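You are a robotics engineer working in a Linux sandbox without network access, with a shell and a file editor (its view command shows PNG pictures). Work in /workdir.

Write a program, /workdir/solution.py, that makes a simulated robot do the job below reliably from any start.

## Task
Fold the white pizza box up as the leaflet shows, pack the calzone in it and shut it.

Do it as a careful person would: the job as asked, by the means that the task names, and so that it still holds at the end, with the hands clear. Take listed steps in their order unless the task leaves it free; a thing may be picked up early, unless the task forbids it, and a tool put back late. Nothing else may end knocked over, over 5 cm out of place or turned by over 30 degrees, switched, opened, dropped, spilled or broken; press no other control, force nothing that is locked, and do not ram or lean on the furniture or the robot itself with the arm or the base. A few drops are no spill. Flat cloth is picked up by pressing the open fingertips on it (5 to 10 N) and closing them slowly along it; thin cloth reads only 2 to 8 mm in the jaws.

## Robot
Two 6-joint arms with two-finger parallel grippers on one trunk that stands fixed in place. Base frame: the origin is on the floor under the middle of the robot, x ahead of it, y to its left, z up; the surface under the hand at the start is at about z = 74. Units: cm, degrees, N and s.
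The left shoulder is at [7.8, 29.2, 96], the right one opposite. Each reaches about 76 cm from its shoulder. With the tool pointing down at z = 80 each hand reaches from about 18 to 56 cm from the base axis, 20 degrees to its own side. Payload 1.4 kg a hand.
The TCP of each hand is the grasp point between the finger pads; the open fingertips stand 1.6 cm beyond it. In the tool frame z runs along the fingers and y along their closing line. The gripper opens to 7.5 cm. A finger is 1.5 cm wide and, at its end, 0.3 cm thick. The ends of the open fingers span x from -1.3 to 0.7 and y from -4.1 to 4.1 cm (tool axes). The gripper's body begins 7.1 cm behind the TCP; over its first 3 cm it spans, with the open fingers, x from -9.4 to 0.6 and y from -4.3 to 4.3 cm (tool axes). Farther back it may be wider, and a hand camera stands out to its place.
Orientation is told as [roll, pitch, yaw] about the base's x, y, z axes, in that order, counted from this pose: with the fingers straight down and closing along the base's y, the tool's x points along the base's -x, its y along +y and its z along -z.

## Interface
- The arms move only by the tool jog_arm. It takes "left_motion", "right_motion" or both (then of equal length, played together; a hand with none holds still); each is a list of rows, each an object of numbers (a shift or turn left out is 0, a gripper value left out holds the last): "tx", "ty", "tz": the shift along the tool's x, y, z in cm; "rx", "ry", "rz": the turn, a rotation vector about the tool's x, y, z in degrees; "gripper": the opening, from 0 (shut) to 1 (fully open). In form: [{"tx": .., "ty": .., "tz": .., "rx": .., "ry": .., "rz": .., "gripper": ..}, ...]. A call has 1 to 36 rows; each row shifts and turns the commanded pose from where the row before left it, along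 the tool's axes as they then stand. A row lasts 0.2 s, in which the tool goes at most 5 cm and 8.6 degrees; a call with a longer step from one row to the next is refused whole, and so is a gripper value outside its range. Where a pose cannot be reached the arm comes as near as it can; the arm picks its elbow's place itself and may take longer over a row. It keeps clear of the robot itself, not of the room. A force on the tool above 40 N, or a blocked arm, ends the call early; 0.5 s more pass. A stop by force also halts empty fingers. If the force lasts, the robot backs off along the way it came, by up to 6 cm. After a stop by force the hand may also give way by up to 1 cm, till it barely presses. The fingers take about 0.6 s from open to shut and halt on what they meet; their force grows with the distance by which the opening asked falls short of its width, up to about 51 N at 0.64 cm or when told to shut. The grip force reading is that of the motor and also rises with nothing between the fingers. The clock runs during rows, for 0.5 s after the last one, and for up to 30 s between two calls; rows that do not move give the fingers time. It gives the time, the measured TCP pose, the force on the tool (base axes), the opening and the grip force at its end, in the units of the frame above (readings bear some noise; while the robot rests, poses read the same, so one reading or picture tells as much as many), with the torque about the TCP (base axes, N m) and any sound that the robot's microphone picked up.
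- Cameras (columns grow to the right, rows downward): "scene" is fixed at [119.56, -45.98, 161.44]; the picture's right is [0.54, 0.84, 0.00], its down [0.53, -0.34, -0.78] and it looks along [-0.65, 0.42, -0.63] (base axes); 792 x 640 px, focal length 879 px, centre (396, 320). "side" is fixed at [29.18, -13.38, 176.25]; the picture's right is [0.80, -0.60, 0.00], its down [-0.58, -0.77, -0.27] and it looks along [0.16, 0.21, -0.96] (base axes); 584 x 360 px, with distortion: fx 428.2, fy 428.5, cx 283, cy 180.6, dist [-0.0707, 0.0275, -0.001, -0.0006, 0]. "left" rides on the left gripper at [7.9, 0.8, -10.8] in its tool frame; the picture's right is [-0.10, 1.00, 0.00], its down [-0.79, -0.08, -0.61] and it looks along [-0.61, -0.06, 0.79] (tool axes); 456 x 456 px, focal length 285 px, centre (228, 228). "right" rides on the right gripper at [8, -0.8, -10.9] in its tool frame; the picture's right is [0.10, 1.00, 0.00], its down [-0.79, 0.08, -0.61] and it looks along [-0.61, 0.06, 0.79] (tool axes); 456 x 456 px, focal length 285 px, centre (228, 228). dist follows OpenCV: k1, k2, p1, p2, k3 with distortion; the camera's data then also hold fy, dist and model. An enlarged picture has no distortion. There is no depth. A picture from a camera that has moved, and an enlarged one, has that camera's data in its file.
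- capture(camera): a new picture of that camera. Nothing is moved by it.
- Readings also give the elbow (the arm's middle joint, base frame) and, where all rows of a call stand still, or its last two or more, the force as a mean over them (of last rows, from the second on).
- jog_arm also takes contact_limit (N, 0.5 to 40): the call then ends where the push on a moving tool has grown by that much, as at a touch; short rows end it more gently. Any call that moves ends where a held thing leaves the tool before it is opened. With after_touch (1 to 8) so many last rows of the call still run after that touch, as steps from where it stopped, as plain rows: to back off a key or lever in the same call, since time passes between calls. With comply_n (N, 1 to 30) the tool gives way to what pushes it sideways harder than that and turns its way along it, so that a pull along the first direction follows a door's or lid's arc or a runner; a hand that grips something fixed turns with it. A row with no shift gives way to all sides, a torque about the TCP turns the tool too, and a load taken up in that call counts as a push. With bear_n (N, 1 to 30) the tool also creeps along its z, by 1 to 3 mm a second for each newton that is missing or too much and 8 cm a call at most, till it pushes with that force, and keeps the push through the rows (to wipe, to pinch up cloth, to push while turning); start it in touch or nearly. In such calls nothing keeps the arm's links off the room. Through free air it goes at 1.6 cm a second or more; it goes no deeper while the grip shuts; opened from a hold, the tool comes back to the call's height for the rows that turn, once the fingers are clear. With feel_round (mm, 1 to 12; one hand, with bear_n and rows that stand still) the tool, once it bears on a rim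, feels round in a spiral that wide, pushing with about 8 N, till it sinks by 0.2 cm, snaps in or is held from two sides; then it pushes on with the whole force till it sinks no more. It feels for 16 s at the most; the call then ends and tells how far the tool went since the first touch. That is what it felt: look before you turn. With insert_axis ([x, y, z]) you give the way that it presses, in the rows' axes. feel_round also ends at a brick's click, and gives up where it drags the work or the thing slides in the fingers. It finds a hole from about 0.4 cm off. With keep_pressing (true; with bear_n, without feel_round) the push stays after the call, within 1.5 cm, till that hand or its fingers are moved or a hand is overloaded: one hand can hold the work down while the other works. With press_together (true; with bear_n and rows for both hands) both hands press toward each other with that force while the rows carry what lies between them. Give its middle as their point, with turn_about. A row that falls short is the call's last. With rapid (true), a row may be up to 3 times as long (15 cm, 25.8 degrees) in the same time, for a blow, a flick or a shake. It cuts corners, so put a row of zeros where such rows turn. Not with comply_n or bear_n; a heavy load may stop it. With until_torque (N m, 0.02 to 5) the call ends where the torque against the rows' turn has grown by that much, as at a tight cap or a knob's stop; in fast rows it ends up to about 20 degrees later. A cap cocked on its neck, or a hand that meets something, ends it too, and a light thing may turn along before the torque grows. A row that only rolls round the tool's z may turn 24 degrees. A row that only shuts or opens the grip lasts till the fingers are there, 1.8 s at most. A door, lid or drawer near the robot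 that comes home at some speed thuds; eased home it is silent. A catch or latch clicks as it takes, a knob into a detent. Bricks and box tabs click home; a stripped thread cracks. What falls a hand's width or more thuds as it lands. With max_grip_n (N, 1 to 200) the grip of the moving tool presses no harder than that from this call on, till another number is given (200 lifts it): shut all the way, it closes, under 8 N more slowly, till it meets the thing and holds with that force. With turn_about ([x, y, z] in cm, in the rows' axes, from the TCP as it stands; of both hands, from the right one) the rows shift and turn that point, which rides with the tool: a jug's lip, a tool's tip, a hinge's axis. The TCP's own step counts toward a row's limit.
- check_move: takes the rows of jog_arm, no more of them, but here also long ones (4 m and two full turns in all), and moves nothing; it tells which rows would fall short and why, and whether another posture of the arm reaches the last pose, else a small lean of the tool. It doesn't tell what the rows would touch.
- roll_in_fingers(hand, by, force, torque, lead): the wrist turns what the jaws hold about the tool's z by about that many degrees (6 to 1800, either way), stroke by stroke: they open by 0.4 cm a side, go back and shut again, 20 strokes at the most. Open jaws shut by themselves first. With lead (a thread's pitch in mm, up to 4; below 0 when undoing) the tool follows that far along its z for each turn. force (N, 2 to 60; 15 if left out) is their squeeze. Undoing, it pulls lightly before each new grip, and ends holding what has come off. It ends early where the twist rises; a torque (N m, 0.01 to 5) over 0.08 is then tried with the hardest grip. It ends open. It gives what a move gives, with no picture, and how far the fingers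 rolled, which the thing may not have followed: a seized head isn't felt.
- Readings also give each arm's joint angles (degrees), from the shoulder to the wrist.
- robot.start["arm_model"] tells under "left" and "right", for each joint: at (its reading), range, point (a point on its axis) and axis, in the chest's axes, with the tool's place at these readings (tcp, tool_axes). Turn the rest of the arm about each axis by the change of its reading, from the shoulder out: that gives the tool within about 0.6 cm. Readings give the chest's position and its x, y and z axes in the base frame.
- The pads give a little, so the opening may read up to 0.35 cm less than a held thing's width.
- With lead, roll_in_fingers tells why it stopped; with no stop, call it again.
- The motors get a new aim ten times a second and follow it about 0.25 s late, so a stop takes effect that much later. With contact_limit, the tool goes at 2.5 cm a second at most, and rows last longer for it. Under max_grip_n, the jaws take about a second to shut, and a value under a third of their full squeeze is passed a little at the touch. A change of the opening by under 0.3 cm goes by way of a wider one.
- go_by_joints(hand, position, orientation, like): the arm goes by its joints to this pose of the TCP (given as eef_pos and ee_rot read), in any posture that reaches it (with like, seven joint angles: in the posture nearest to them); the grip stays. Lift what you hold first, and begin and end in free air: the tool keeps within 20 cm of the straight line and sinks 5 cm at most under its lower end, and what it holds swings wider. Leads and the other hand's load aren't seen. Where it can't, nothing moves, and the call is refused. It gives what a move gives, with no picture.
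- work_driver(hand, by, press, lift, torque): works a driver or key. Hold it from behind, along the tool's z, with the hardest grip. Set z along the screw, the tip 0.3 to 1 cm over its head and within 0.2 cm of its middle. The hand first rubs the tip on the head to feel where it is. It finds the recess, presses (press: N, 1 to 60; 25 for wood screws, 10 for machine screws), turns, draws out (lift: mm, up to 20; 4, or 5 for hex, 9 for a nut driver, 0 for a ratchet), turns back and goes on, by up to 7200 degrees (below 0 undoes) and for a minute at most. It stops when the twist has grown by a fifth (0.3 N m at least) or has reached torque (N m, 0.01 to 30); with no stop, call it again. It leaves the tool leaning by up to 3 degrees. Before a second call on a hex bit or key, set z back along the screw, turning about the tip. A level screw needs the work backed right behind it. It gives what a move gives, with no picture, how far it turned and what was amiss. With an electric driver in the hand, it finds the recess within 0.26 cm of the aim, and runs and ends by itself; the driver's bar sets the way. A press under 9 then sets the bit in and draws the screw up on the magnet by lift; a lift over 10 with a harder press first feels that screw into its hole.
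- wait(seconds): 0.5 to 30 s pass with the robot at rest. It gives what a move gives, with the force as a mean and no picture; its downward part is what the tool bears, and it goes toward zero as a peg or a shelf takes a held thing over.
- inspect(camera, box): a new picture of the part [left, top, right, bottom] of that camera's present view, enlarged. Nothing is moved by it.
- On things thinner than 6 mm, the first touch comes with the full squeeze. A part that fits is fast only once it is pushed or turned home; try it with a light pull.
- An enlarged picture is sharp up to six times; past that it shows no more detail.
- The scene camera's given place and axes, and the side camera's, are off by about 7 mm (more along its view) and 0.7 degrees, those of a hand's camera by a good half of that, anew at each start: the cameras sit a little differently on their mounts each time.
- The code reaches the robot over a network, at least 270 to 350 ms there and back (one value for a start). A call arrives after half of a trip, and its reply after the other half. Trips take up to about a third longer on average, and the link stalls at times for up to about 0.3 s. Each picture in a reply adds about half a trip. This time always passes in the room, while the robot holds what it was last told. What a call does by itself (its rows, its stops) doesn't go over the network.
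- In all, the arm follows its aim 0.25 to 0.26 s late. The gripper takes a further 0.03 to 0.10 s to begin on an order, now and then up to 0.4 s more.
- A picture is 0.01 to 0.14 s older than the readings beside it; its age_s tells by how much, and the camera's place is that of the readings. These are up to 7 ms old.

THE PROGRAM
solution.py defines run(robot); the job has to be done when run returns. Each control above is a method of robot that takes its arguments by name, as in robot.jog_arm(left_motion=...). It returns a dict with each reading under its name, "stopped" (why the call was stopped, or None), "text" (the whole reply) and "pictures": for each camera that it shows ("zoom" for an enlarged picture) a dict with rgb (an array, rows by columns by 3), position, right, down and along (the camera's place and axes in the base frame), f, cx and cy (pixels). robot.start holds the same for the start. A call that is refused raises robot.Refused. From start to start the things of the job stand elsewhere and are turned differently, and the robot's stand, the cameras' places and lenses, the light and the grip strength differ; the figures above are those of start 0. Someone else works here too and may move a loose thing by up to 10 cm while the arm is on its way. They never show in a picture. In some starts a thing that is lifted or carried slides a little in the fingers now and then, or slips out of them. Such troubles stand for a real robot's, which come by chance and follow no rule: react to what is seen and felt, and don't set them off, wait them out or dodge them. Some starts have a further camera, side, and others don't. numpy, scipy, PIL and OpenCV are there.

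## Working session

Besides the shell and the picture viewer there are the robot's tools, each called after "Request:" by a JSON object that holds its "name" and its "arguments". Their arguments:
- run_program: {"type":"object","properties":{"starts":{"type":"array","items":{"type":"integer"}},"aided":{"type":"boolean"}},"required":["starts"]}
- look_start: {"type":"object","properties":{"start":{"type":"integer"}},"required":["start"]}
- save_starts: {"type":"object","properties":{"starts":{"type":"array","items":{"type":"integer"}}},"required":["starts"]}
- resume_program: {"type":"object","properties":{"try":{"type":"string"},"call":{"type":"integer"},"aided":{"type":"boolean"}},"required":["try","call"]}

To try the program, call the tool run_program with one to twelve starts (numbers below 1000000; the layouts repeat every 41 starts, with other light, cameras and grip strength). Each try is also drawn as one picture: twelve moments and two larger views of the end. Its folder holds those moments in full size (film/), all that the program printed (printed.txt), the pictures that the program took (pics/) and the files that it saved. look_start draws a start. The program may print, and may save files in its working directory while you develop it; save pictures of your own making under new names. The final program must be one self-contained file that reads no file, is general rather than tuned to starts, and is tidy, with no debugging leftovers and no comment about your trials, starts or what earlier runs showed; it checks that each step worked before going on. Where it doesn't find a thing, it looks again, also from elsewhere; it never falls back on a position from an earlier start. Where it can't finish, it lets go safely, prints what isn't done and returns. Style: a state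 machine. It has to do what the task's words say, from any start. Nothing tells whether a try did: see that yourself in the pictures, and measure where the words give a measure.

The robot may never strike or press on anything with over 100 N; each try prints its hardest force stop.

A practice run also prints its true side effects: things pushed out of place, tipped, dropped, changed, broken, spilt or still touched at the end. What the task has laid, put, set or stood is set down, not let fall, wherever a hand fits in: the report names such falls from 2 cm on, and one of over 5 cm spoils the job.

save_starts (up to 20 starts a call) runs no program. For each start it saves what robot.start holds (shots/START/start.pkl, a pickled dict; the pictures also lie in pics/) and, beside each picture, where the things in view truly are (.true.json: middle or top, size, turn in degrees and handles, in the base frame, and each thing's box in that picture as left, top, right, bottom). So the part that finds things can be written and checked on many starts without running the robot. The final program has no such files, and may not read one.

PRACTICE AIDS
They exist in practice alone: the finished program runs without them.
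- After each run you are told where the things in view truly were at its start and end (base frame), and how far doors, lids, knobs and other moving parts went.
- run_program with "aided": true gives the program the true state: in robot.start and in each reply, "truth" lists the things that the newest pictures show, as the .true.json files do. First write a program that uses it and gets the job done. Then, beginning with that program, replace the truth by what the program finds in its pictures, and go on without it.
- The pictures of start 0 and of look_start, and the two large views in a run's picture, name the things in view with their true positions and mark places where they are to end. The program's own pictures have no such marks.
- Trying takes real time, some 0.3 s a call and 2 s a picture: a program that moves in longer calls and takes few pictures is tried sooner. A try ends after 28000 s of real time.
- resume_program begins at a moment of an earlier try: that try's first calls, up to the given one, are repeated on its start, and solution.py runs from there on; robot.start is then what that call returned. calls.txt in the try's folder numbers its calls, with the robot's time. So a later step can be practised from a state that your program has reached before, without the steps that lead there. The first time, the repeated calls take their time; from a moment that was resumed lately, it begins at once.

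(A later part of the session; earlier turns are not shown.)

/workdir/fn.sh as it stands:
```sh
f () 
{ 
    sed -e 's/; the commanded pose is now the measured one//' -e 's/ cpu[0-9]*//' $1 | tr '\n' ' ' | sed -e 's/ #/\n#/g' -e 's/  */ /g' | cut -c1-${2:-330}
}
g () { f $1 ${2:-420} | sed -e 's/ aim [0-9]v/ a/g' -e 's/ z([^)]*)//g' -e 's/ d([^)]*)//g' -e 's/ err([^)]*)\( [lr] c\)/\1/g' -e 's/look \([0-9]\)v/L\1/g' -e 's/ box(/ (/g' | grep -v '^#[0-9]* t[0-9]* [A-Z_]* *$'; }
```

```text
truly, at the start (base frame, cm): white pizza box middle [39.1, 8.4, 74.1], turned 21.0 degrees; calzone middle [57.7, -17.8, 76.7], turned 77.0 degrees; white pizza box inside top [39.0, 8.6, 74.3], turned 21.0 degrees; white pizza box back wall middle [34.8, 19.4, 74.1], turned to -0.0 degrees (shut 90.0, open 0.0); white pizza box right back ear middle [45.3, 23.5, 74.1], turned to 0.0 degrees (shut 90.0, open 0.0); white pizza box lid middle [30.7, 30.0, 74.1], turned to 0.0 degrees (shut 90.0, open 0.0); white pizza box right lid wing middle [40.1, 34.0, 74.2], turned to 0.0 degrees (shut 90.0, open 0.0); white pizza box left back ear middle [24.3, 15.3, 74.1], turned to 0.0 degrees (shut 90.0, open 0.0); white pizza box left lid wing middle [21.0, 26.5, 74.1], turned to 0.0 degrees (shut 90.0, open 0.0); white pizza box right side middle [49.6, 12.6, 74.1], turned to 0.0 degrees (shut 90.0, open 0.0); white pizza box left side middle [28.6, 4.3, 74.1], turned to 0.0 degrees (shut 90.0, open 0.0); pizza box leaflet middle [62.0, 28.7, 87.3], turned -56.0 degrees; white pizza box lid flap middle [26.7, 40.1, 74.2], turned to -0.0 degrees (shut 90.0, open 0.0); white pizza box front wall middle [43.4, -2.6, 74.1], turned to -0.0 degrees (shut 90.0, open 0.0); white pizza box right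 front ear middle [53.9, 1.6, 74.2], turned to 0.0 degrees (shut 90.0, open 0.0); white pizza box wall top middle [44.5, -5.4, 74.1], turned to -0.0 degrees (shut 90.0, open 0.0)
truly, at the end (base frame, cm): white pizza box middle [32.7, -12.2, 74.1], turned -11.0 degrees; calzone middle [31.8, -13.9, 75.8], turned -106.0 degrees; white pizza box inside top [32.8, -12.0, 74.3], turned -11.0 degrees; white pizza box wall top middle [31.1, -20.9, 79.5], turned to 87.4 degrees (shut 90.0, open 0.0); white pizza box front wall middle [31.1, -21.2, 76.8], turned to 89.5 degrees (shut 90.0, open 0.0); white pizza box inner wall middle [31.2, -20.5, 76.9], turned to 91.9 degrees (shut 90.0, open 0.0); white pizza box left front ear middle [25.5, -19.8, 76.7], turned to 89.6 degrees (shut 90.0, open 0.0); white pizza box lid flap middle [31.3, -20.1, 76.6], turned to 85.3 degrees (shut 90.0, open 0.0); white pizza box right front ear middle [36.7, -21.9, 76.7], turned to 89.6 degrees (shut 90.0, open 0.0); white pizza box lid middle [32.9, -11.5, 79.1], turned to 94.4 degrees (shut 90.0, open 0.0); pizza box leaflet middle [62.0, 28.7, 87.3], turned -56.0 degrees; white pizza box left side middle [24.3, -10.6, 76.8], turned to 91.1 degrees (shut 90.0, open 0.0); white pizza box left lid wing middle [24.7, -10.3, 77.0], turned to 89.4 degrees (shut 90.0, open 0.0); white pizza box right side middle [41.2, -13.8, 76.8], turned to 91.4 degrees (shut 90.0, open 0.0); white pizza box right lid wing middle [40.9, -13.3, 77.0], turned to 89.9 degrees (shut 90.0, open 0.0)
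truly, parts that move: white pizza box back wall turns from 90 (shut) to 0 (open) degrees: -0 at the start, -0.4 to 90.5 on the way, 87.7 at the end; white pizza box right back ear turns from 90 (shut) to 0 (open) degrees: 0 at the start, -62.8 to 155.8 on the way, 89.5 at the end; white pizza box lid turns from 90 (shut) to 0 (open) degrees: 0 at the start, -2.6 to 94.4 on the way, 94.4 at the end; white pizza box right lid wing turns from 90 (shut) to 0 (open) degrees: 0 at the start, 0 to 151.5 on the way, 89.9 at the end; white pizza box left back ear turns from 90 (shut) to 0 (open) degrees: 0 at the start, -23.1 to 155.9 on the way, 89.6 at the end; white pizza box left lid wing turns from 90 (shut) to 0 (open) degrees: 0 at the start, 0 to 150.7 on the way, 89.4 at the end; white pizza box right side turns from 90 (shut) to 0 (open) degrees: 0 at the start, 0 to 156.1 on the way, 91.4 at the end; white pizza box left side turns from 90 (shut) to 0 (open) degrees: 0 at the start, 0 to 144.5 on the way, 91.1 at the end

start 125: the program ran to its end; ended at 944 s after 456 calls; force stops 0; side effects: takeout box on the floor; picture: runs/087_start125/film.png
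truly, at the start (base frame, cm): white pizza box middle [37.8, 5.1, 74.1], turned 16.0 degrees; calzone middle [70.5, -13.7, 76.7], turned -47.0 degrees; white pizza box inside top [37.7, 5.3, 74.3], turned 16.0 degrees; white pizza box back wall middle [34.5, 16.5, 74.1], turned to -0.0 degrees (shut 90.0, open 0.0); white pizza box right back ear middle [45.4, 19.5, 74.1], turned to 0.0 degrees (shut 90.0, open 0.0); white pizza box lid middle [31.4, 27.4, 74.1], turned to 0.0 degrees (shut 90.0, open 0.0); white pizza box left back ear middle [23.7, 13.3, 74.1], turned to 0.0 degrees (shut 90.0, open 0.0); white pizza box right lid wing middle [41.2, 30.5, 74.1], turned to 0.0 degrees (shut 90.0, open 0.0); white pizza box left lid wing middle [21.5, 24.9, 74.1], turned to 0.0 degrees (shut 90.0, open 0.0); white pizza box left front ear middle [30.1, -9.3, 74.1], turned to -0.0 degrees (shut 90.0, open 0.0); white pizza box right side middle [48.6, 8.2, 74.1], turned to 0.0 degrees (shut 90.0, open 0.0); white pizza box left side middle [26.9, 2.0, 74.1], turned to -0.0 degrees (shut 90.0, open 0.0); white pizza box wall top middle [41.8, -9.1, 74.1], turned to -0.0 degrees (shut 90.0, open 0.0); white pizza box front wall middle [41.0, -6.3, 74.1], turned to -0.0 degrees (shut 90.0, open 0.0); white pizza box inner wall middle [42.6, -12.0, 74.1], turned to -0.0 degrees (shut 90.0, open 0.0); white pizza box lid flap middle [28.5, 37.8, 74.1], turned to 0.0 degrees (shut 90.0, open 0.0)
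truly, at the end (base frame, cm): white pizza box middle [44.6, -27.5, 0.2], turned -151.0 degrees; calzone middle [70.5, -13.7, 76.7], turned -47.0 degrees; white pizza box inside top [44.7, -27.6, 0.3], turned -151.0 degrees
truly, parts that move: white pizza box back wall turns from 90 (shut) to 0 (open) degrees: -0 at the start, -8.1 to 0.1 on the way, -0.7 at the end; white pizza box right back ear turns from 90 (shut) to 0 (open) degrees: 0 at the start, -27.9 to 157.3 on the way, 76.9 at the end; white pizza box lid turns from 90 (shut) to 0 (open) degrees: 0 at the start, -5.2 to 0.1 on the way, -1.2 at the end; white pizza box left back ear turns from 90 (shut) to 0 (open) degrees: 0 at the start, -26.4 to 11.8 on the way, 1.9 at the end; white pizza box right lid wing turns from 90 (shut) to 0 (open) degrees: 0 at the start, 0 to 0.2 on the way, 0.1 at the end; white pizza box left lid wing turns from 90 (shut) to 0 (open) degrees: 0 at the start, -1.2 to 0.1 on the way, -1.2 at the end; white pizza box left front ear turns from 90 (shut) to 0 (open) degrees: -0 at the start, -22.3 to 157.8 on the way, 93.4 at the end; white pizza box right side turns from 90 (shut) to 0 (open) degrees: 0 at the start, 0 to 146.7 on the way, 72.9 at the end

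start 136: the program ran to its end; ended at 1470 s after 795 calls; force stops 0; side effects: none; picture: runs/087_start136/film.png
truly, at the start (base frame, cm): white pizza box middle [24.7, 16.4, 74.1], turned 38.0 degrees; calzone middle [61.5, -6.5, 76.7], turned 107.0 degrees; white pizza box inside top [24.6, 16.6, 74.3], turned 38.0 degrees; white pizza box right side middle [33.6, 23.5, 74.1], turned to 0.0 degrees (shut 90.0, open 0.0); white pizza box right back ear middle [26.3, 32.7, 74.1], turned to 0.0 degrees (shut 90.0, open 0.0); white pizza box right front ear middle [40.9, 14.3, 74.1], turned to -0.0 degrees (shut 90.0, open 0.0); white pizza box back wall middle [17.4, 25.7, 74.1], turned to -0.0 degrees (shut 90.0, open 0.0); white pizza box front wall middle [32.1, 7.2, 74.1], turned to -0.0 degrees (shut 90.0, open 0.0); white pizza box wall top middle [33.9, 4.8, 74.1], turned to -0.0 degrees (shut 90.0, open 0.0); white pizza box left side middle [15.9, 9.4, 74.1], turned to -0.0 degrees (shut 90.0, open 0.0); white pizza box inner wall middle [35.8, 2.5, 74.1], turned to -0.0 degrees (shut 90.0, open 0.0); white pizza box right lid wing middle [18.2, 41.2, 74.1], turned to 0.0 degrees (shut 90.0, open 0.0); white pizza box left back ear middle [8.6, 18.6, 74.1], turned to 0.0 degrees (shut 90.0, open 0.0); white pizza box lid middle [10.4, 34.6, 74.1], turned to 0.0 degrees (shut 90.0, open 0.0); white pizza box left front ear middle [23.2, 0.2, 74.1], turned to -0.0 degrees (shut 90.0, open 0.0); pizza box leaflet middle [54.8, 45.6, 87.3], turned -36.0 degrees
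truly, at the end (base frame, cm): white pizza box middle [37.9, -5.1, 74.1], turned 16.0 degrees; calzone middle [38.1, -4.9, 75.8], turned -164.0 degrees; white pizza box inside top [37.9, -4.9, 74.3], turned 16.0 degrees; pizza box leaflet middle [54.8, 45.6, 87.3], turned -36.0 degrees; white pizza box left front ear middle [34.8, -15.2, 76.8], turned to 89.6 degrees (shut 90.0, open 0.0); white pizza box wall top middle [40.3, -13.6, 79.5], turned to 82.0 degrees (shut 90.0, open 0.0); white pizza box front wall middle [40.4, -13.9, 76.8], turned to 89.5 degrees (shut 90.0, open 0.0); white pizza box inner wall middle [40.2, -13.3, 76.9], turned to 97.1 degrees (shut 90.0, open 0.0); white pizza box lid flap middle [40.1, -12.8, 76.6], turned to 85.4 degrees (shut 90.0, open 0.0); white pizza box left side middle [29.6, -7.4, 76.8], turned to 90.3 degrees (shut 90.0, open 0.0)
truly, parts that move: white pizza box right side turns from 90 (shut) to 0 (open) degrees: 0 at the start, 0 to 146.9 on the way, 89.6 at the end; white pizza box right back ear turns from 90 (shut) to 0 (open) degrees: 0 at the start, -28.2 to 158.8 on the way, 89.8 at the end; white pizza box right front ear turns from 90 (shut) to 0 (open) degrees: -0 at the start, -28.3 to 156 on the way, 89.6 at the end; white pizza box back wall turns from 90 (shut) to 0 (open) degrees: -0 at the start, -1.4 to 90.5 on the way, 87.7 at the end; white pizza box front wall turns from 90 (shut) to 0 (open) degrees: -0 at the start, -0.7 to 90.9 on the way, 89.5 at the end; white pizza box wall top turns from 90 (shut) to 0 (open) degrees: -0 at the start, -0 to 85.3 on the way, 82 at the end; white pizza box left side turns from 90 (shut) to 0 (open) degrees: -0 at the start, -0 to 143.9 on the way, 90.3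 at the end; white pizza box inner wall turns from 90 (shut) to 0 (open) degrees: -0 at the start, -0 to 115.4 on the way, 97.1 at the end

start 147: the program ran to its end; ended at 1579 s after 866 calls; force stops 0; side effects: none; picture: runs/087_start147/film.png
truly, at the start (base frame, cm): white pizza box middle [38.6, 12.9, 74.1], turned 17.0 degrees; calzone middle [67.9, -21.3, 76.7], turned 134.0 degrees; white pizza box inside top [38.6, 13.1, 74.3], turned 17.0 degrees; white pizza box back wall middle [35.2, 24.2, 74.1], turned to -0.0 degrees (shut 90.0, open 0.0); white pizza box left back ear middle [24.4, 20.8, 74.1], turned to 0.0 degrees (shut 90.0, open 0.0); white pizza box left side middle [27.8, 9.6, 74.1], turned to 0.0 degrees (shut 90.0, open 0.0); white pizza box right back ear middle [46.0, 27.4, 74.1], turned to 0.0 degrees (shut 90.0, open 0.0); white pizza box right side middle [49.5, 16.2, 74.1], turned to 0.0 degrees (shut 90.0, open 0.0); white pizza box lid middle [31.9, 35.0, 74.1], turned to 0.0 degrees (shut 90.0, open 0.0); white pizza box left lid wing middle [21.9, 32.3, 74.1], turned to 0.0 degrees (shut 90.0, open 0.0); white pizza box front wall middle [42.1, 1.6, 74.1], turned to -0.0 degrees (shut 90.0, open 0.0); white pizza box right lid wing middle [41.6, 38.3, 74.1], turned to 0.0 degrees (shut 90.0, open 0.0); white pizza box left front ear middle [31.3, -1.7, 74.1], turned to -0.0 degrees (shut 90.0, open 0.0); white pizza box wall top middle [43.0, -1.3, 74.1], turned to -0.0 degrees (shut 90.0, open 0.0); white pizza box right front ear middle [52.9, 5.0, 74.1], turned to -0.0 degrees (shut 90.0, open 0.0); white pizza box inner wall middle [43.8, -4.1, 74.1], turned to -0.0 degrees (shut 90.0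, open 0.0)
truly, at the end (base frame, cm): white pizza box middle [40.5, -11.7, 74.1], turned 11.0 degrees; calzone middle [41.0, -12.1, 75.8], turned -79.0 degrees; white pizza box inside top [40.5, -11.6, 74.3], turned 11.0 degrees; white pizza box back wall middle [38.8, -2.6, 76.8], turned to 87.7 degrees (shut 90.0, open 0.0); white pizza box right back ear middle [44.5, -2.0, 76.8], turned to 89.7 degrees (shut 90.0, open 0.0); white pizza box left back ear middle [33.3, -4.1, 76.7], turned to 89.5 degrees (shut 90.0, open 0.0); white pizza box lid middle [40.4, -11.0, 79.1], turned to 94.4 degrees (shut 90.0, open 0.0); white pizza box right lid wing middle [48.5, -9.8, 77.0], turned to 88.9 degrees (shut 90.0, open 0.0); white pizza box right side middle [49.0, -10.2, 76.8], turned to 89.6 degrees (shut 90.0, open 0.0); white pizza box left lid wing middle [32.4, -12.8, 77.0], turned to 89.3 degrees (shut 90.0, open 0.0); white pizza box left side middle [32.1, -13.3, 76.8], turned to 91.1 degrees (shut 90.0, open 0.0); white pizza box wall top middle [42.1, -20.4, 79.5], turned to 84.3 degrees (shut 90.0, open 0.0); white pizza box lid flap middle [42.0, -19.6, 76.6], turned to 85.4 degrees (shut 90.0, open 0.0); white pizza box inner wall middle [42.1, -20.1, 76.9], turned to 94.9 degrees (shut 90.0, open 0.0); white pizza box front wall middle [42.2, -20.8, 76.8], turned to 89.5 degrees (shut 90.0, open 0.0); white pizza box right front ear middle [47.8, -19.4, 76.8], turned to 89.6 degrees (shut 90.0, open 0.0)
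truly, parts that move: white pizza box back wall turns from 90 (shut) to 0 (open) degrees: -0 at the start, -0.9 to 90.5 on the way, 87.7 at the end; white pizza box left back ear turns from 90 (shut) to 0 (open) degrees: 0 at the start, -56.1 to 151 on the way, 89.5 at the end; white pizza box left side turns from 90 (shut) to 0 (open) degrees: 0 at the start, 0 to 154 on the way, 91.1 at the end; white pizza box right back ear turns from 90 (shut) to 0 (open) degrees: 0 at the start, -14 to 161.5 on the way, 89.7 at the end; white pizza box right side turns from 90 (shut) to 0 (open) degrees: 0 at the start, 0 to 141.4 on the way, 89.6 at the end; white pizza box lid turns from 90 (shut) to 0 (open) degrees: 0 at the start, -3.3 to 94.4 on the way, 94.4 at the end; white pizza box left lid wing turns from 90 (shut) to 0 (open) degrees: 0 at the start, 0 to 150.2 on the way, 89.3 at the end; white pizza box front wall turns from 90 (shut) to 0 (open) degrees: -0 at the start, -6.2 to 90.8 on the way, 89.5 at the end

start 129: the program ran to its end; ended at 1722 s after 995 calls; force stops 1, the hardest at 40 N; side effects: none; picture: runs/087_start129/film.png
truly, at the start (base frame, cm): white pizza box middle [43.2, 12.7, 74.1], turned 75.0 degrees; calzone middle [60.4, -13.2, 76.7], turned 24.0 degrees; white pizza box inside top [43.0, 12.8, 74.3], turned 75.0 degrees; white pizza box right back ear middle [34.7, 26.6, 74.1], turned to 0.0 degrees (shut 90.0, open 0.0); white pizza box back wall middle [31.8, 15.7, 74.1], turned to -0.0 degrees (shut 90.0, open 0.0); white pizza box right side middle [46.1, 23.7, 74.1], turned to 0.0 degrees (shut 90.0, open 0.0); white pizza box right lid wing middle [23.1, 28.7, 74.1], turned to 0.0 degrees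 (shut 90.0, open 0.0); white pizza box lid middle [20.8, 18.6, 74.1], turned to 0.0 degrees (shut 90.0, open 0.0); white pizza box left back ear middle [28.9, 4.8, 74.1], turned to 0.0 degrees (shut 90.0, open 0.0); pizza box leaflet middle [60.4, 38.3, 87.3], turned -52.0 degrees; white pizza box right front ear middle [57.5, 20.6, 74.1], turned to -0.0 degrees (shut 90.0, open 0.0); white pizza box left lid wing middle [17.9, 8.8, 74.1], turned to 0.0 degrees (shut 90.0, open 0.0); white pizza box left side middle [40.3, 1.8, 74.1], turned to 0.0 degrees (shut 90.0, open 0.0); white pizza box lid flap middle [10.4, 21.4, 74.1], turned to 0.0 degrees (shut 90.0, open 0.0); white pizza box front wall middle [54.6, 9.7, 74.1], turned to -0.0 degrees (shut 90.0, open 0.0); white pizza box wall top middle [57.5, 8.9, 74.1], turned to -0.0 degrees (shut 90.0, open 0.0)
truly, at the end (base frame, cm): white pizza box middle [49.8, -6.1, 74.1], turned 32.0 degrees; calzone middle [49.2, -5.5, 75.8], turned 23.0 degrees; white pizza box inside top [49.7, -6.0, 74.3], turned 32.0 degrees; white pizza box wall top middle [54.5, -13.6, 79.5], turned to 81.8 degrees (shut 90.0, open 0.0); white pizza box left front ear middle [49.6, -16.6, 76.8], turned to 89.6 degrees (shut 90.0, open 0.0); white pizza box inner wall middle [54.3, -13.3, 76.9], turned to 97.4 degrees (shut 90.0, open 0.0); white pizza box left side middle [42.4, -10.7, 76.8], turned to 89.5 degrees (shut 90.0, open 0.0); white pizza box front wall middle [54.7, -13.9, 76.8], turned to 89.5 degrees (shut 90.0, open 0.0); white pizza box right front ear middle [59.4, -10.5, 76.9], turned to 89.9 degrees (shut 90.0, open 0.0); white pizza box left back ear middle [40.4, -1.9, 76.8], turned to 95.0 degrees (shut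 90.0, open 0.0); white pizza box right side middle [57.2, -1.5, 76.8], turned to 88.7 degrees (shut 90.0, open 0.0); white pizza box left lid wing middle [34.1, 2.2, 86.7], turned to 70.7 degrees (shut 90.0, open 0.0); white pizza box right back ear middle [50.1, 4.3, 76.9], turned to 92.9 degrees (shut 90.0, open 0.0); white pizza box back wall middle [43.9, 3.3, 76.0], turned to 43.4 degrees (shut 90.0, open 0.0); serving board middle [62.4, -16.5, 74.6], turned -58.0 degrees; white pizza box lid middle [40.8, 8.3, 85.5], turned to 19.3 degrees (shut 90.0, open 0.0)
truly, parts that move: white pizza box right back ear turns from 90 (shut) to 0 (open) degrees: 0 at the start, -44.5 to 155.3 on the way, 92.9 at the end; white pizza box back wall turns from 90 (shut) to 0 (open) degrees: -0 at the start, -1.2 to 91 on the way, 43.4 at the end; white pizza box right side turns from 90 (shut) to 0 (open) degrees: 0 at the start, 0 to 150.8 on the way, 88.7 at the end; white pizza box right lid wing turns from 90 (shut) to 0 (open) degrees: 0 at the start, 0 to 143 on the way, 75.5 at the end; white pizza box lid turns from 90 (shut) to 0 (open) degrees: 0 at the start, -2.5 to 39.9 on the way, 19.3 at the end; white pizza box left back ear turns from 90 (shut) to 0 (open) degrees: 0 at the start, -71.2 to 158.8 on the way, 95 at the end; white pizza box right front ear turns from 90 (shut) to 0 (open) degrees: -0 at the start, -44.5 to 154 on the way, 89.9 at the end; white pizza box left lid wing turns from 90 (shut) to 0 (open) degrees: 0 at the start, 0 to 146.5 on the way, 70.7 at the end

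start 130: the program ran to its end; ended at 1669 s after 1042 calls; force stops 4, the hardest at 49 N; side effects: none; picture: runs/087_start130/film.png
truly, at the start (base frame, cm): white pizza box middle [40.4, 10.2, 74.1], turned 66.0 degrees; calzone middle [59.2, -16.7, 76.7], turned -6.0 degrees; white pizza box inside top [40.2, 10.3, 74.3], turned 66.0 degrees; white pizza box back wall middle [29.6, 15.1, 74.1], turned to -0.0 degrees (shut 90.0, open 0.0); white pizza box left back ear middle [25.0, 4.8, 74.1], turned to 0.0 degrees (shut 90.0, open 0.0); white pizza box right back ear middle [34.3, 25.4, 74.1], turned to 0.0 degrees (shut 90.0, open 0.0); white pizza box lid middle [19.3, 19.8, 74.1], turned to 0.0 degrees (shut 90.0, open 0.0); white pizza box left lid wing middle [14.7, 10.6, 74.1], turned to 0.0 degrees (shut 90.0, open 0.0); white pizza box left side middle [35.7, -0.1, 74.1], turned to 0.0 degrees (shut 90.0, open 0.0); white pizza box right lid wing middle [23.2, 29.3, 74.1], turned to 0.0 degrees (shut 90.0, open 0.0); white pizza box right side middle [45.0, 20.6, 74.1], turned to 0.0 degrees (shut 90.0, open 0.0); white pizza box lid flap middle [9.4, 24.3, 74.1], turned to 0.0 degrees (shut 90.0, open 0.0); white pizza box front wall middle [51.1, 5.4, 74.1], turned to -0.0 degrees (shut 90.0, open 0.0); white pizza box left front ear middle [46.4, -4.9, 74.1], turned to -0.0 degrees (shut 90.0, open 0.0); white pizza box right front ear middle [55.7, 15.7, 74.1], turned to -0.0 degrees (shut 90.0, open 0.0); white pizza box wall top middle [53.9, 4.1, 74.1], turned to -0.0 degrees (shut 90.0, open 0.0)
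truly, at the end (base frame, cm): white pizza box middle [29.7, 2.2, 74.1], turned 13.0 degrees; calzone middle [59.2, -16.7, 76.7], turned -6.0 degrees; white pizza box inside top [29.7, 2.4, 74.3], turned 13.0 degrees; white pizza box inner wall middle [32.0, -7.6, 79.8], turned to 74.1 degrees (shut 90.0, open 0.0); white pizza box right back ear middle [33.2, 12.0, 76.7], turned to 91.0 degrees (shut 90.0, open 0.0); white pizza box left front ear middle [26.3, -7.6, 76.7], turned to 91.4 degrees (shut 90.0, open 0.0); white pizza box wall top middle [32.6, -10.0, 78.6], turned to 36.5 degrees (shut 90.0, open 0.0); white pizza box right side middle [38.1, 4.2, 76.8], turned to 91.9 degrees (shut 90.0, open 0.0); white pizza box front wall middle [32.2, -8.4, 76.2], turned to 50.7 degrees (shut 90.0, open 0.0); white pizza box left side middle [21.4, 0.3, 76.8], turned to 91.9 degrees (shut 90.0, open 0.0); white pizza box left back ear middle [22.3, 9.4, 76.7], turned to 92.9 degrees (shut 90.0, open 0.0); white pizza box back wall middle [27.0, 13.7, 74.2], turned to 0.1 degrees (shut 90.0, open 0.0); white pizza box right front ear middle [37.2, -5.1, 76.7], turned to 90.4 degrees (shut 90.0, open 0.0); white pizza box lid middle [24.5, 24.7, 74.2], turned to -0.1 degrees (shut 90.0, open 0.0); white pizza box right lid wing middle [34.4, 27.4, 74.2], turned to 0.2 degrees (shut 90.0, open 0.0); white pizza box left lid wing middle [14.4, 22.7, 74.2], turned to 0.1 degrees (shut 90.0, open 0.0)
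truly, parts that move: white pizza box back wall turns from 90 (shut) to 0 (open) degrees: -0 at the start, -12.1 to 1 on the way, 0.1 at the end; white pizza box left back ear turns from 90 (shut) to 0 (open) degrees: 0 at the start, -58.6 to 157.5 on the way, 92.9 at the end; white pizza box right back ear turns from 90 (shut) to 0 (open) degrees: 0 at the start, -56 to 154.1 on the way, 91 at the end; white pizza box lid turns from 90 (shut) to 0 (open) degrees: 0 at the start, -0.5 to 9.5 on the way, -0.1 at the end; white pizza box left lid wing turns from 90 (shut) to 0 (open) degrees: 0 at the start, 0 to 0.2 on the way, 0.1 at the end; white pizza box left side turns from 90 (shut) to 0 (open) degrees: 0 at the start, 0 to 154.8 on the way, 91.9 at the end; white pizza box right lid wing turns from 90 (shut) to 0 (open) degrees: 0 at the start, 0 to 0.5 on the way, 0.2 at the end; white pizza box right side turns from 90 (shut) to 0 (open) degrees: 0 at the start, 0 to 154.1 on the way, 91.9 at the end
```

```bash
cd /workdir; . ./fn.sh; for n in 124 123 125; do echo "== $n"; g runs/087_start$n/log.txt 330 | tail -n 14; done
```

```text
== 124
#0 t0 SURVEY calibrate box (46.7 19.4 74.8) leaf [ 64.45 44.75 -45.91] board [ 67.9 -7.25 -11.25] edge None
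#8 t7 CALIBRATE crease_front box (46.9 19.4 74.9) leaf [ 64.9 45.2 -45.91] board [68.35 -6.35 -9.38] edge (46, np.float64(20.5)) gauge [0.05 0.31 0.18] scene (0.0 -0.0 -0.3 0.7 0.1 0.0) side (0.1 -0.2 -0.2 0.1 -0.2 0.1) left (0.1 -0.2 0.1 -0.4 -0.3 0.0 -0.7 -0.4 0.1 -0.4 -2.4 0.2 0.0 0.1 -0.1 0.5 0.2 -0.0) right (-0.1 -0.1 0.0 0
#42 t101 CREASE_FRONT goal (34.9 10.4 44.9) 0s slide a l c0.0 !! 50 ['stopped in row 3 (right hand): the arm was blocked (hand on something outside)'] Trouble while creasing the inner wall: a hand was stopped: stopped in row 3 (right hand): the arm was blocked (hand on something outside)
#50 t130 RECOVER L4 (45.4 19.9 74.3) 
#56 t135 CREASE_FRONT goal (30.4 34.9 44.3) 0s slide a l c0.0 !! 67 ['stopped in row 4 (right hand): the arm was blocked (hand on something outside)'] Trouble while creasing the inner wall: a hand was stopped: stopped in row 4 (right hand): the arm was blocked (hand on something outside)
#67 t165 RECOVER L6 (41.6 25.2 70.3) 
#75 t171 CREASE_FRONT goal (29.6 37.2 40.3) 0s slide a l c0.0 !! 81 ['stopped in row 3 (right hand): the arm was blocked'] Trouble while creasing the inner wall: a hand was stopped: stopped in row 3 (right hand): the arm was blocked
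#81 t186 RECOVER L4 (39.6 27.3 68.6) 
#87 t192 CREASE_FRONT goal (30.6 39.3 38.6) 0s slide a l c0.0 !! 97 ['stopped in row 3 (right hand): the arm was blocked'] Trouble while creasing the inner wall: a hand was stopped: stopped in row 3 (right hand): the arm was blocked
#97 t221 RECOVER L4 (37.9 29.3 65.8) 
#103 t226 CREASE_FRONT goal (31.9 35.3 35.8) 0s slide a l c0.0 !! 115 ['stopped in row 2 (right hand): the arm was blocked (hand on something outside)'] Trouble while creasing the inner wall: a hand was stopped: stopped in row 2 (right hand): the arm was blocked (hand on something outside)
#115 t255 RECOVER L6 (33.9 34.5 61.4) 
#123 t261 CREASE_FRONT goal (27.9 43.5 49.4) 0s slide a l c0.0 !! 129 ['stopped in row 4 (right hand): the arm was blocked'] Trouble while creasing the inner wall: a hand was stopped: stopped in row 4 (right hand): the arm was blocked STOPPED END t282 calls 129 pics 61 
== 123
#258 t528 FOLD_EARS a r c0.8 a l c0.2 L4 (28.3 19.5 78.9) rs=80 rfe=93
#286 t585 FOLD_EARS goal (37.3 19.5 30.9) 1s carry a l c0.0 L4 err(0.1 0.2 -0.9) (37.4 19.8 31.1) rs=91 a l c0.3 a r c1.5 L4 (37.4 19.5 31.4) ls=77 lfe=92
#325 t665 FOLD_EARS a r c2.9 a l c2.0 L4 (37.5 19.7 31.2) rs=83 rbe=94
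#358 t725 FOLD_EARS Trouble while folding the ears in: there is no place for the box where the arms reach it
#358 t725 RECOVER L4 (37.5 19.7 31.2) 
#363 t730 FOLD_EARS Trouble while folding the ears in: there is no place for the box where the arms reach it
#363 t730 RECOVER L4 (37.5 19.7 31.2) 
#367 t730 FOLD_EARS Trouble while folding the ears in: there is no place for the box where the arms reach it
#367 t730 RECOVER L4 (37.5 19.7 31.2) 
#371 t730 FOLD_EARS Trouble while folding the ears in: there is no place for the box where the arms reach it
#371 t730 RECOVER L4 (37.5 19.7 31.2) 
#375 t730 FOLD_EARS Trouble while folding the ears in: there is no place for the box where the arms reach it
#375 t730 RECOVER L4 (37.5 19.7 31.2) 
#379 t730 FOLD_EARS Trouble while folding the ears in: there is no place for the box where the arms reach it STOPPED END t730 calls 379 pics 143 
== 125
#151 t336 RAISE_SIDES a l c0.2 L4 Eiw-4 (36.3 5.5 31.9) rs=26
#163 t359 RAISE_SIDES a r c0.7 a l c0.2 L5 err(0.3 -0.4 -0.3) (36.4 5.1 31.9) rs=88 rfe=-13 rbe=-13
#197 t434 FOLD_EARS a l c0.3 a r c0.9 L4 err(0.1 -0.3 -0.3) (36.4 5.2 31.9) ls=78 lfe=95
#223 t486 FOLD_EARS a r c0.3 a l c2.0 L4 (36.4 5.3 32.0) rs=79 rbe=94
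#254 t547 FOLD_EARS goal (33.4 -0.7 -4.0) 2s carry a r c0.0 L4 (32.9 -0.2 -2.7) ls=87 a l c0.7 a r c1.6 L4 err(0.3 -0.2 -0.4) (32.9 -0.3 -2.8) rs=79 rfe=95
#292 t633 FOLD_EARS goal (32.9 -12.3 -26.8) 4s carry a r c0.0 L4 err(0.5 -0.2 -0.1) (33.0 -11.9 -26.1) a r c0.3 a err(0.8 0.2 1.4) tilt19 l c1.3 Trouble while folding the ears in: the box is
#311 t678 RECOVER L4 err(0.6 -0.4 -0.0) (32.5 -12.6 -26.0) 
#316 t683 FOLD_EARS a r c0.8 a err(0.8 -0.2 -0.4) Els-4 Ers+7 tilt11 l c1.7 L7 err(1.2 -0.8 1.5) Ebw+4 Els-5 Ers+5 Erbe+18 BAD tilt5 (33.8 -19.2 -36.8) bw=-3 ls=87 lbe=2 rs=73 rbe=76
#357 t762 FOLD_EARS a err(1.3 -0.9 1.7) Ebw+4 Els-4 Ers+6 Erbe+18 BAD tilt5 r c0.4 a err(1.3 -0.9 1.7) Ebw+4 Els-4 Ers+6 Erbe+18 BAD tilt9 l c0.9 Trouble while folding the ears in: the box is not as it was
#369 t776 RECOVER L4 err(1.2 -0.8 1.2) Ebw+4 Els-4 Ers+5 Erbe+18 BAD tilt4 (33.8 -19.2 -37.1) 
#374 t784 FOLD_EARS a err(1.2 -0.9 1.2) Ebw+4 Elfe-4 Ers+6 Erbe+18 BAD tilt4 r c0.4 a err(1.2 -0.8 1.3) Ebw+7 Ers+4 Erbe+18 BAD tilt8 l c1.4 !! 406 ['heard: thud'] L9 err(-10.4 7.3 112.3) Ebw+5 Elbe+90 Ers+4 Erbe+17 BAD (33.8 -19.2 -36.9) ls=87 
#418 t865 RECOVER L9 err(-10.4 7.3 112.3) Ebw+5 Elbe+90 Ers+4 Erbe+17 BAD (33.8 -19.2 -36.9) Trouble while getting clear and finding the box again: the box is not to be seen
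#430 t889 RECOVER L9 err(-10.4 7.3 112.3) Ebw+5 Elbe+90 Ers+4 Erbe+17 BAD (33.8 -19.2 -36.9) Trouble while getting clear and finding the box again: the box is not to be seen
#443 t914 RECOVER L9 err(-10.4 7.3 112.3) Ebw+5 Elbe+90 Ers+4 Erbe+17 BAD (33.8 -19.2 -36.9) Trouble while getting clear and finding the box again: the box is not to be seen STOPPED END t943 calls 456 pics 184 
```

```bash
cd /workdir; . ./fn.sh; for n in 127 135 145 128 129; do echo "== $n"; g runs/087_start$n/log.txt 400 | sed -n '/RAISE_LID/,$p' | tail -n 12; done
```

```text
== 127
#760 t1514 RAISE_LID goal (54.6 5.4 89.9) 5s carry a l c1.9 L4 (54.5 5.0 88.2) a l c0.9 a r c0.7 L4 (54.4 5.1 87.8) bw=14 l=-3
#787 t1588 PACK calzone (53.2 -17.0 75.2 46.4) ([53.8, -17.3, 76.7], -132.0) calzone (53.2 -17.0 75.2 46.4) ([53.8, -17.3, 76.7], -132.0) calzone (53.5 -16.7 75.2 53.9) ([53.8, -17.3, 76.7], -132.0)
#807 t1622 PACK calzone (52.3 6.1 74.3 29.1) ([53.5, 5.1, 75.8], -142.0) calzone (52.3 6.1 74.3 29.1) ([53.5, 5.1, 75.8], -142.0)
#811 t1622 SHUT_LID goal (48.4 14.1 33.8) 11s carry a l c0.5 L4 (48.3 13.7 34.3) a r c1.4 a l c1.2 L9 err(-4.1 -1.3 18.1) Ebw+41 El+7 Ellw+8 Erlw+11 BAD (52.0 3.5 3.0) bw=42 l=19 lf=57 llw=81 rlw=79
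#945 t1816 SHUT_LID goal (46.0 9.5 3.0) 2s carry a err(-4.1 -1.3 18.1) Ebw+41 El+7 Ellw+8 Erlw+11 BAD r c1.2 Trouble while shutting the lid: the box is not as it was
#950 t1826 RECOVER L8 Ebw+40 El+7 Ellw+8 Erlw+11 BAD (56.1 4.8 -15.4) 
#960 t1844 SHUT_LID goal (53.1 10.8 -3.4) 4s carry a Ebw+40 El+7 Ellw+8 Erlw+11 BAD l c2.0 Trouble while shutting the lid: the box is not as it was
#967 t1867 RECOVER L6 Ebw+10 El-13 Erlw+11 BAD (56.3 4.9 -15.5) 
#975 t1883 SHUT_LID goal (44.3 7.9 -3.5) 3s carry a err(-0.0 0.5 -0.6) Ebw+10 El-12 Erlw+11 BAD r c1.5 L4 Ebw+8 El-10 Elf+4 Erlw+10 BAD (45.2 7.9 -4.0) a Ebw+9 El-10 Elf+4 Erlw+10 r c0.6 a Ebw+8 El-10 Erlw+10 BAD l c1.5 L9 err(-0.2 -0.4 1.0) Ebw+46 Elf+36 Ellw+13 Erlw+14
#1098 t2044 SHUT_LID goal (41.3 2.7 2.3) 1s carry a err(-0.2 -0.4 1.0) Ebw+46 Elf+36 Ellw+13 Erlw+14 BAD r c1.2 Trouble while shutting the lid: the box is not as it was
#1103 t2051 RECOVER L9 err(-0.2 -0.4 1.0) Ebw+46 Elf+36 Ellw+13 Erlw+14 BAD (47.3 -3.3 8.3) Trouble while getting clear and finding the box again: the box is not to be seen
#1115 t2074 RECOVER L7 err(-0.1 0.3 -0.2) Ebw+46 Elf+36 Ellw+13 Erlw+17 BAD (47.5 -2.5 7.1) Trouble while getting clear and finding the box again: the box is not to be seen STOPPED END t2106 calls 1125 pics 493 
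== 135
#710 t1355 RAISE_LID a r c0.0 a l c0.0 L4 err(0.4 0.0 0.1) (39.5 -9.9 -3.6) bw=15
#728 t1399 PACK calzone (60.1 -4.8 75.2 85.8) ([60.5, -4.8, 76.7], -93.0) calzone (60.1 -4.8 75.2 -94.7) ([60.5, -4.8, 76.7], -93.0) calzone (60.2 -4.2 75.2 82.5) ([60.5, -4.8, 76.7], -93.0) !! 741 ['stopped in row 5 (right hand): the held thing left the tool']
#744 t1422 PACK calzone (59.6 -5.4 75.2 -100.8) ([60.1, -5.5, 76.7], -100.0) calzone (59.6 -5.4 75.2 -99.4) ([60.1, -5.5, 76.7], -100.0) calzone (59.9 -4.9 75.2 78.3) ([60.1, -5.5, 76.7], -100.0)
#763 t1446 PACK calzone (39.5 -10.4 74.3 -97.0) ([39.7, -10.0, 75.8], -99.0) calzone (39.5 -10.4 74.3 -97.0) ([39.7, -10.0, 75.8], -99.0)
#767 t1446 SHUT_LID a r c0.3 a l c1.4 !! 869 ['stopped in row 3 (left hand): the arm was blocked'] !! 871 ['heard: thud, thud'] L9 err(1.2 24.1 105.5) Ebw+39 El+70 Elf+130 Ellw+14 Erlw+17 BAD tilt149 (39.2 -10.0 -3.8) bw=49 l=23 lf=-44 ls=89 llw=76 rlw=73 Trouble while shutting the lid: the box i
#886 t1614 RECOVER L9 err(1.2 24.1 105.5) Ebw+39 El+70 Elf+130 Ellw+14 Erlw+17 BAD tilt149 (39.2 -10.0 -3.8) Trouble while getting clear and finding the box again: the box is not to be seen
#899 t1654 RECOVER L9 err(1.2 24.1 105.5) Ebw+39 El+70 Elf+130 Ellw+14 Erlw+17 BAD tilt149 (39.2 -10.0 -3.8) Trouble while getting clear and finding the box again: the box is not to be seen
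#912 t1681 RECOVER L9 err(1.2 24.2 105.5) Ebw+39 El+70 Elf+130 Ellw+14 Erlw+17 BAD tilt149 (39.2 -10.0 -3.8) Trouble while getting clear and finding the box again: the box is not to be seen
#925 t1706 RECOVER L9 err(1.2 24.2 105.5) Ebw+39 El+70 Elf+130 Ellw+14 Erlw+17 BAD tilt149 (39.2 -10.0 -3.8) Trouble while getting clear and finding the box again: the box is not to be seen
#939 t1732 RECOVER L9 err(1.1 24.2 105.5) Ebw+39 El+70 Elf+130 Ellw+14 Erlw+17 BAD tilt149 (39.2 -10.0 -3.8) Trouble while getting clear and finding the box again: the box is not to be seen STOPPED END t1755 calls 951 pics 415 
== 145
#803 t1531 RAISE_LID a r c2.4 a l c0.0 L4 err(0.1 0.3 -0.5) (55.4 4.0 58.2) bw=13 l=-3
#820 t1569 PACK calzone (62.6 -16.9 75.2 36.1) ([62.6, -18.0, 76.7], -144.0) calzone (62.6 -16.9 75.2 38.9) ([62.6, -18.0, 76.7], -144.0) calzone (63.3 -16.6 75.2 33.8) ([62.6, -18.0, 76.7], -144.0)
#839 t1598 PACK calzone (54.8 2.9 74.3 41.2) ([55.6, 3.2, 75.8], -144.0) calzone (54.8 2.9 74.3 41.2) ([55.6, 3.2, 75.8], -144.0)
#843 t1598 SHUT_LID goal (46.4 -2.0 22.2) 3s carry a l c0.7 L4 (47.0 -1.5 23.3) a r c0.6 a l c1.3 !! 961 ['stopped in row 3 (left hand): the arm was blocked (hand on something outside)'] L6 err(0.3 0.2 -0.5) El+12 Elf+
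#971 t1741 SHUT_LID a err(0.6 0.2 -1.3) El+12 Elf+34 Ellw+9 Erlw+10 BAD r c0.9 a err(0.8 0.6 -3.1) El+15 Elf+31 Ellw+10 Erlw+10 BAD l c1.1 Trouble while shutting the lid: the box is not as it was
#982 t1762 RECOVER L9 err(-1.2 -2.5 17.0) Ebw+58 El+69 Elf+20 Ellw-12 Erlw+10 BAD (51.7 -12.1 17.8) bw=36 l=16 lf=59
#995 t1793 FINISH L8 err(0.3 0.2 -0.7) Elf+22 Ellw-4 BAD (53.2 -9.2 0.0) bw=35
#1008 t1842 SHUT_LID a err(0.5 -0.3 -0.3) Elf+22 Ellw-4 BAD r c0.6 a err(0.5 0.4 -0.6) Elf+22 BAD l c1.3 L9 err(-1.8 8.5 -22.4) Ebw+40 El+72 Elf+36 Ellw+12 Erlw+12 BAD (53.4 -9.1 0.1) bw=48 l=21 lf=50 Trouble while shutting the lid: the box is not to be seen
#1117 t1993 RECOVER L6 err(0.3 0.2 -0.8) Ebw+42 El+72 Elf+36 Ellw+12 Erlw+12 BAD (55.5 -17.3 21.7) 
#1123 t1993 FINISH L7 err(0.3 0.2 -0.6) El+8 Elf+31 Erlw+12 BAD (55.5 -17.3 22.0) bw=44 lf=54 STOPPED END t2058 calls 1136 pics 465 
== 128
#718 t1405 RAISE_LID goal (42.7 -18.9 7.5) 1s carry a Elf+6 Erbe+4 r c0.0 L4 Elf+4 Erbe+4 (42.6 -19.3 7.2) a err(-0.5 0.1 1.6) Elf+4 Erbe+5 r c0.0 a err(-0.3 -0.1 -0.6) Elf+4 Erbe+4 l c0.1 L5 Elf+5 (42.6 -19.3 6.7) bw=14 l=-3
#747 t1476 PACK calzone (66.9 -19.1 75.2 2.8) ([66.6, -18.4, 76.7], 19.0) calzone (66.9 -19.1 75.2 2.8) ([66.6, -18.4, 76.7], 19.0) calzone (66.5 -19.6 75.2 16.4) ([66.6, -18.4, 76.7], 19.0)
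#766 t1505 PACK calzone (42.2 -19.5 74.3 18.3) ([42.6, -18.8, 75.8], 16.0) calzone (42.2 -19.5 74.3 18.3) ([42.6, -18.8, 75.8], 16.0)
#770 t1505 SHUT_LID a err(-0.5 0.2 0.2) Elf+5 r c0.3 a l c1.8 !! 875 ['stopped in row 1 (left hand): the arm was blocked (hand on something outside)'] Trouble while shutting the lid: a hand was stopped: stopped in row 1 (left hand): the arm was blocked (hand on something outside)
#876 t1607 RECOVER L9 err(-2.7 8.9 -53.8) Ebw-46 El-32 Elf+85 Ellw+4 Erlw+8 BAD tilt42 (42.3 -19.1 5.7) bw=60 l=32 lf=-31 llw=80 rlw=78 Trouble while getting clear and finding the box again: the box is not to be seen
#889 t1628 RECOVER !! 898 ['heard: thud, thud, thud'] L9 err(9.5 32.4 108.2) Ebw-46 El-33 Elf+85 Ellw+4 Erlw+8 BAD (42.3 -19.1 5.7) Trouble while getting clear and finding the box again: the box is not to be seen
#901 t1645 RECOVER L9 err(9.5 32.4 108.2) Ebw-46 El-33 Elf+85 Ellw+4 Erlw+8 BAD (42.3 -19.1 5.7) Trouble while getting clear and finding the box again: the box is not to be seen
#914 t1669 RECOVER L9 err(9.5 32.4 108.2) Ebw-46 El-33 Elf+85 Ellw+4 Erlw+8 BAD (42.3 -19.1 5.7) Trouble while getting clear and finding the box again: the box is not to be seen
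#926 t1690 RECOVER L9 err(9.5 32.4 108.2) Ebw-46 El-33 Elf+85 Ellw+4 Erlw+8 BAD (42.3 -19.1 5.7) Trouble while getting clear and finding the box again: the box is not to be seen STOPPED END t1710 calls 938 pics 405 
== 129
#659 t1269 RAISE_LID a r c0.2 a l c0.0 L5 (41.1 0.5 30.1) bw=15
#678 t1316 PACK calzone (60.0 -13.7 75.2 20.2) ([60.4, -13.2, 76.7], 24.0) calzone (60.0 -13.7 75.2 19.7) ([60.4, -13.2, 76.7], 24.0) calzone (59.9 -14.0 75.2 25.3) ([60.4, -13.2, 76.7], 24.0)
#698 t1349 PACK calzone (41.0 0.1 74.3 24.8) ([41.8, 0.9, 75.8], 22.0) calzone (41.0 0.1 74.3 23.4) ([41.8, 0.9, 75.8], 22.0)
#702 t1349 SHUT_LID a r c0.5 a l c1.4 L9 err(0.4 0.5 -3.5) Ebw+52 El+21 Elf+36 Ellw+11 BAD (45.1 -6.3 16.3) wt=85 iw=94 bw=38 l=18 lf=51 llw=78 rlw=78 Trouble while shutting the lid: the box is not to be seen
#822 t1487 RECOVER L8 err(-0.6 1.5 -20.2) Ebw+20 El-10 Elf+16 Ellw+8 BAD (44.7 -6.9 19.7) bw=28 lf=67
#832 t1504 SHUT_LID a err(-0.6 1.5 -20.2) Ebw+20 El-10 Elf+16 Ellw+8 BAD r c0.8 Trouble while shutting the lid: the box is not as it was
#837 t1512 RECOVER L9 err(-0.2 0.1 0.8) Ebw+7 El-13 Elf+24 Ellw+7 BAD (45.1 -8.3 40.7) lf=59
#850 t1535 SHUT_LID a err(-0.2 0.1 0.8) Ebw+7 El-13 Elf+24 Ellw+7 BAD r c2.8 Trouble while shutting the lid: the box is not as it was
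#855 t1540 RECOVER L4 err(0.1 -0.1 0.8) Ebw+8 El-12 Elf+5 Ellw+7 BAD (45.4 -8.4 40.7) 
#859 t1540 SHUT_LID goal (42.4 3.6 22.7) 3s carry a err(-0.0 0.1 2.3) Ebw+8 El-12 Elf+5 Ellw+7 BAD r c0.2 L4 Ebw+7 El-10 Elf+5 Ellw+7 (42.4 3.9 23.0) bw=31 a Ebw+7 El-10 Elf+5 Ellw+7 r c0.5 a Ebw+7 El-8 Elf+5 Ellw+8 l c1.6 L6 Ebw-4 El+5 Elf+39 Ellw+5 BAD (48.7 -6.5 34.
#981 t1681 SHUT_LID goal (39.7 -3.5 28.7) 5s carry a err(-0.4 -0.3 2.8) Ebw+33 El+10 Elf+39 Ellw+5 BAD r c0.9 Trouble while shutting the lid: the box is not as it was
#987 t1709 RECOVER L7 Ebw+32 El+10 Elf+39 Ellw+6 BAD (49.0 -6.0 31.7) bw=43 l=19 STOPPED END t1721 calls 995 pics 450 
```

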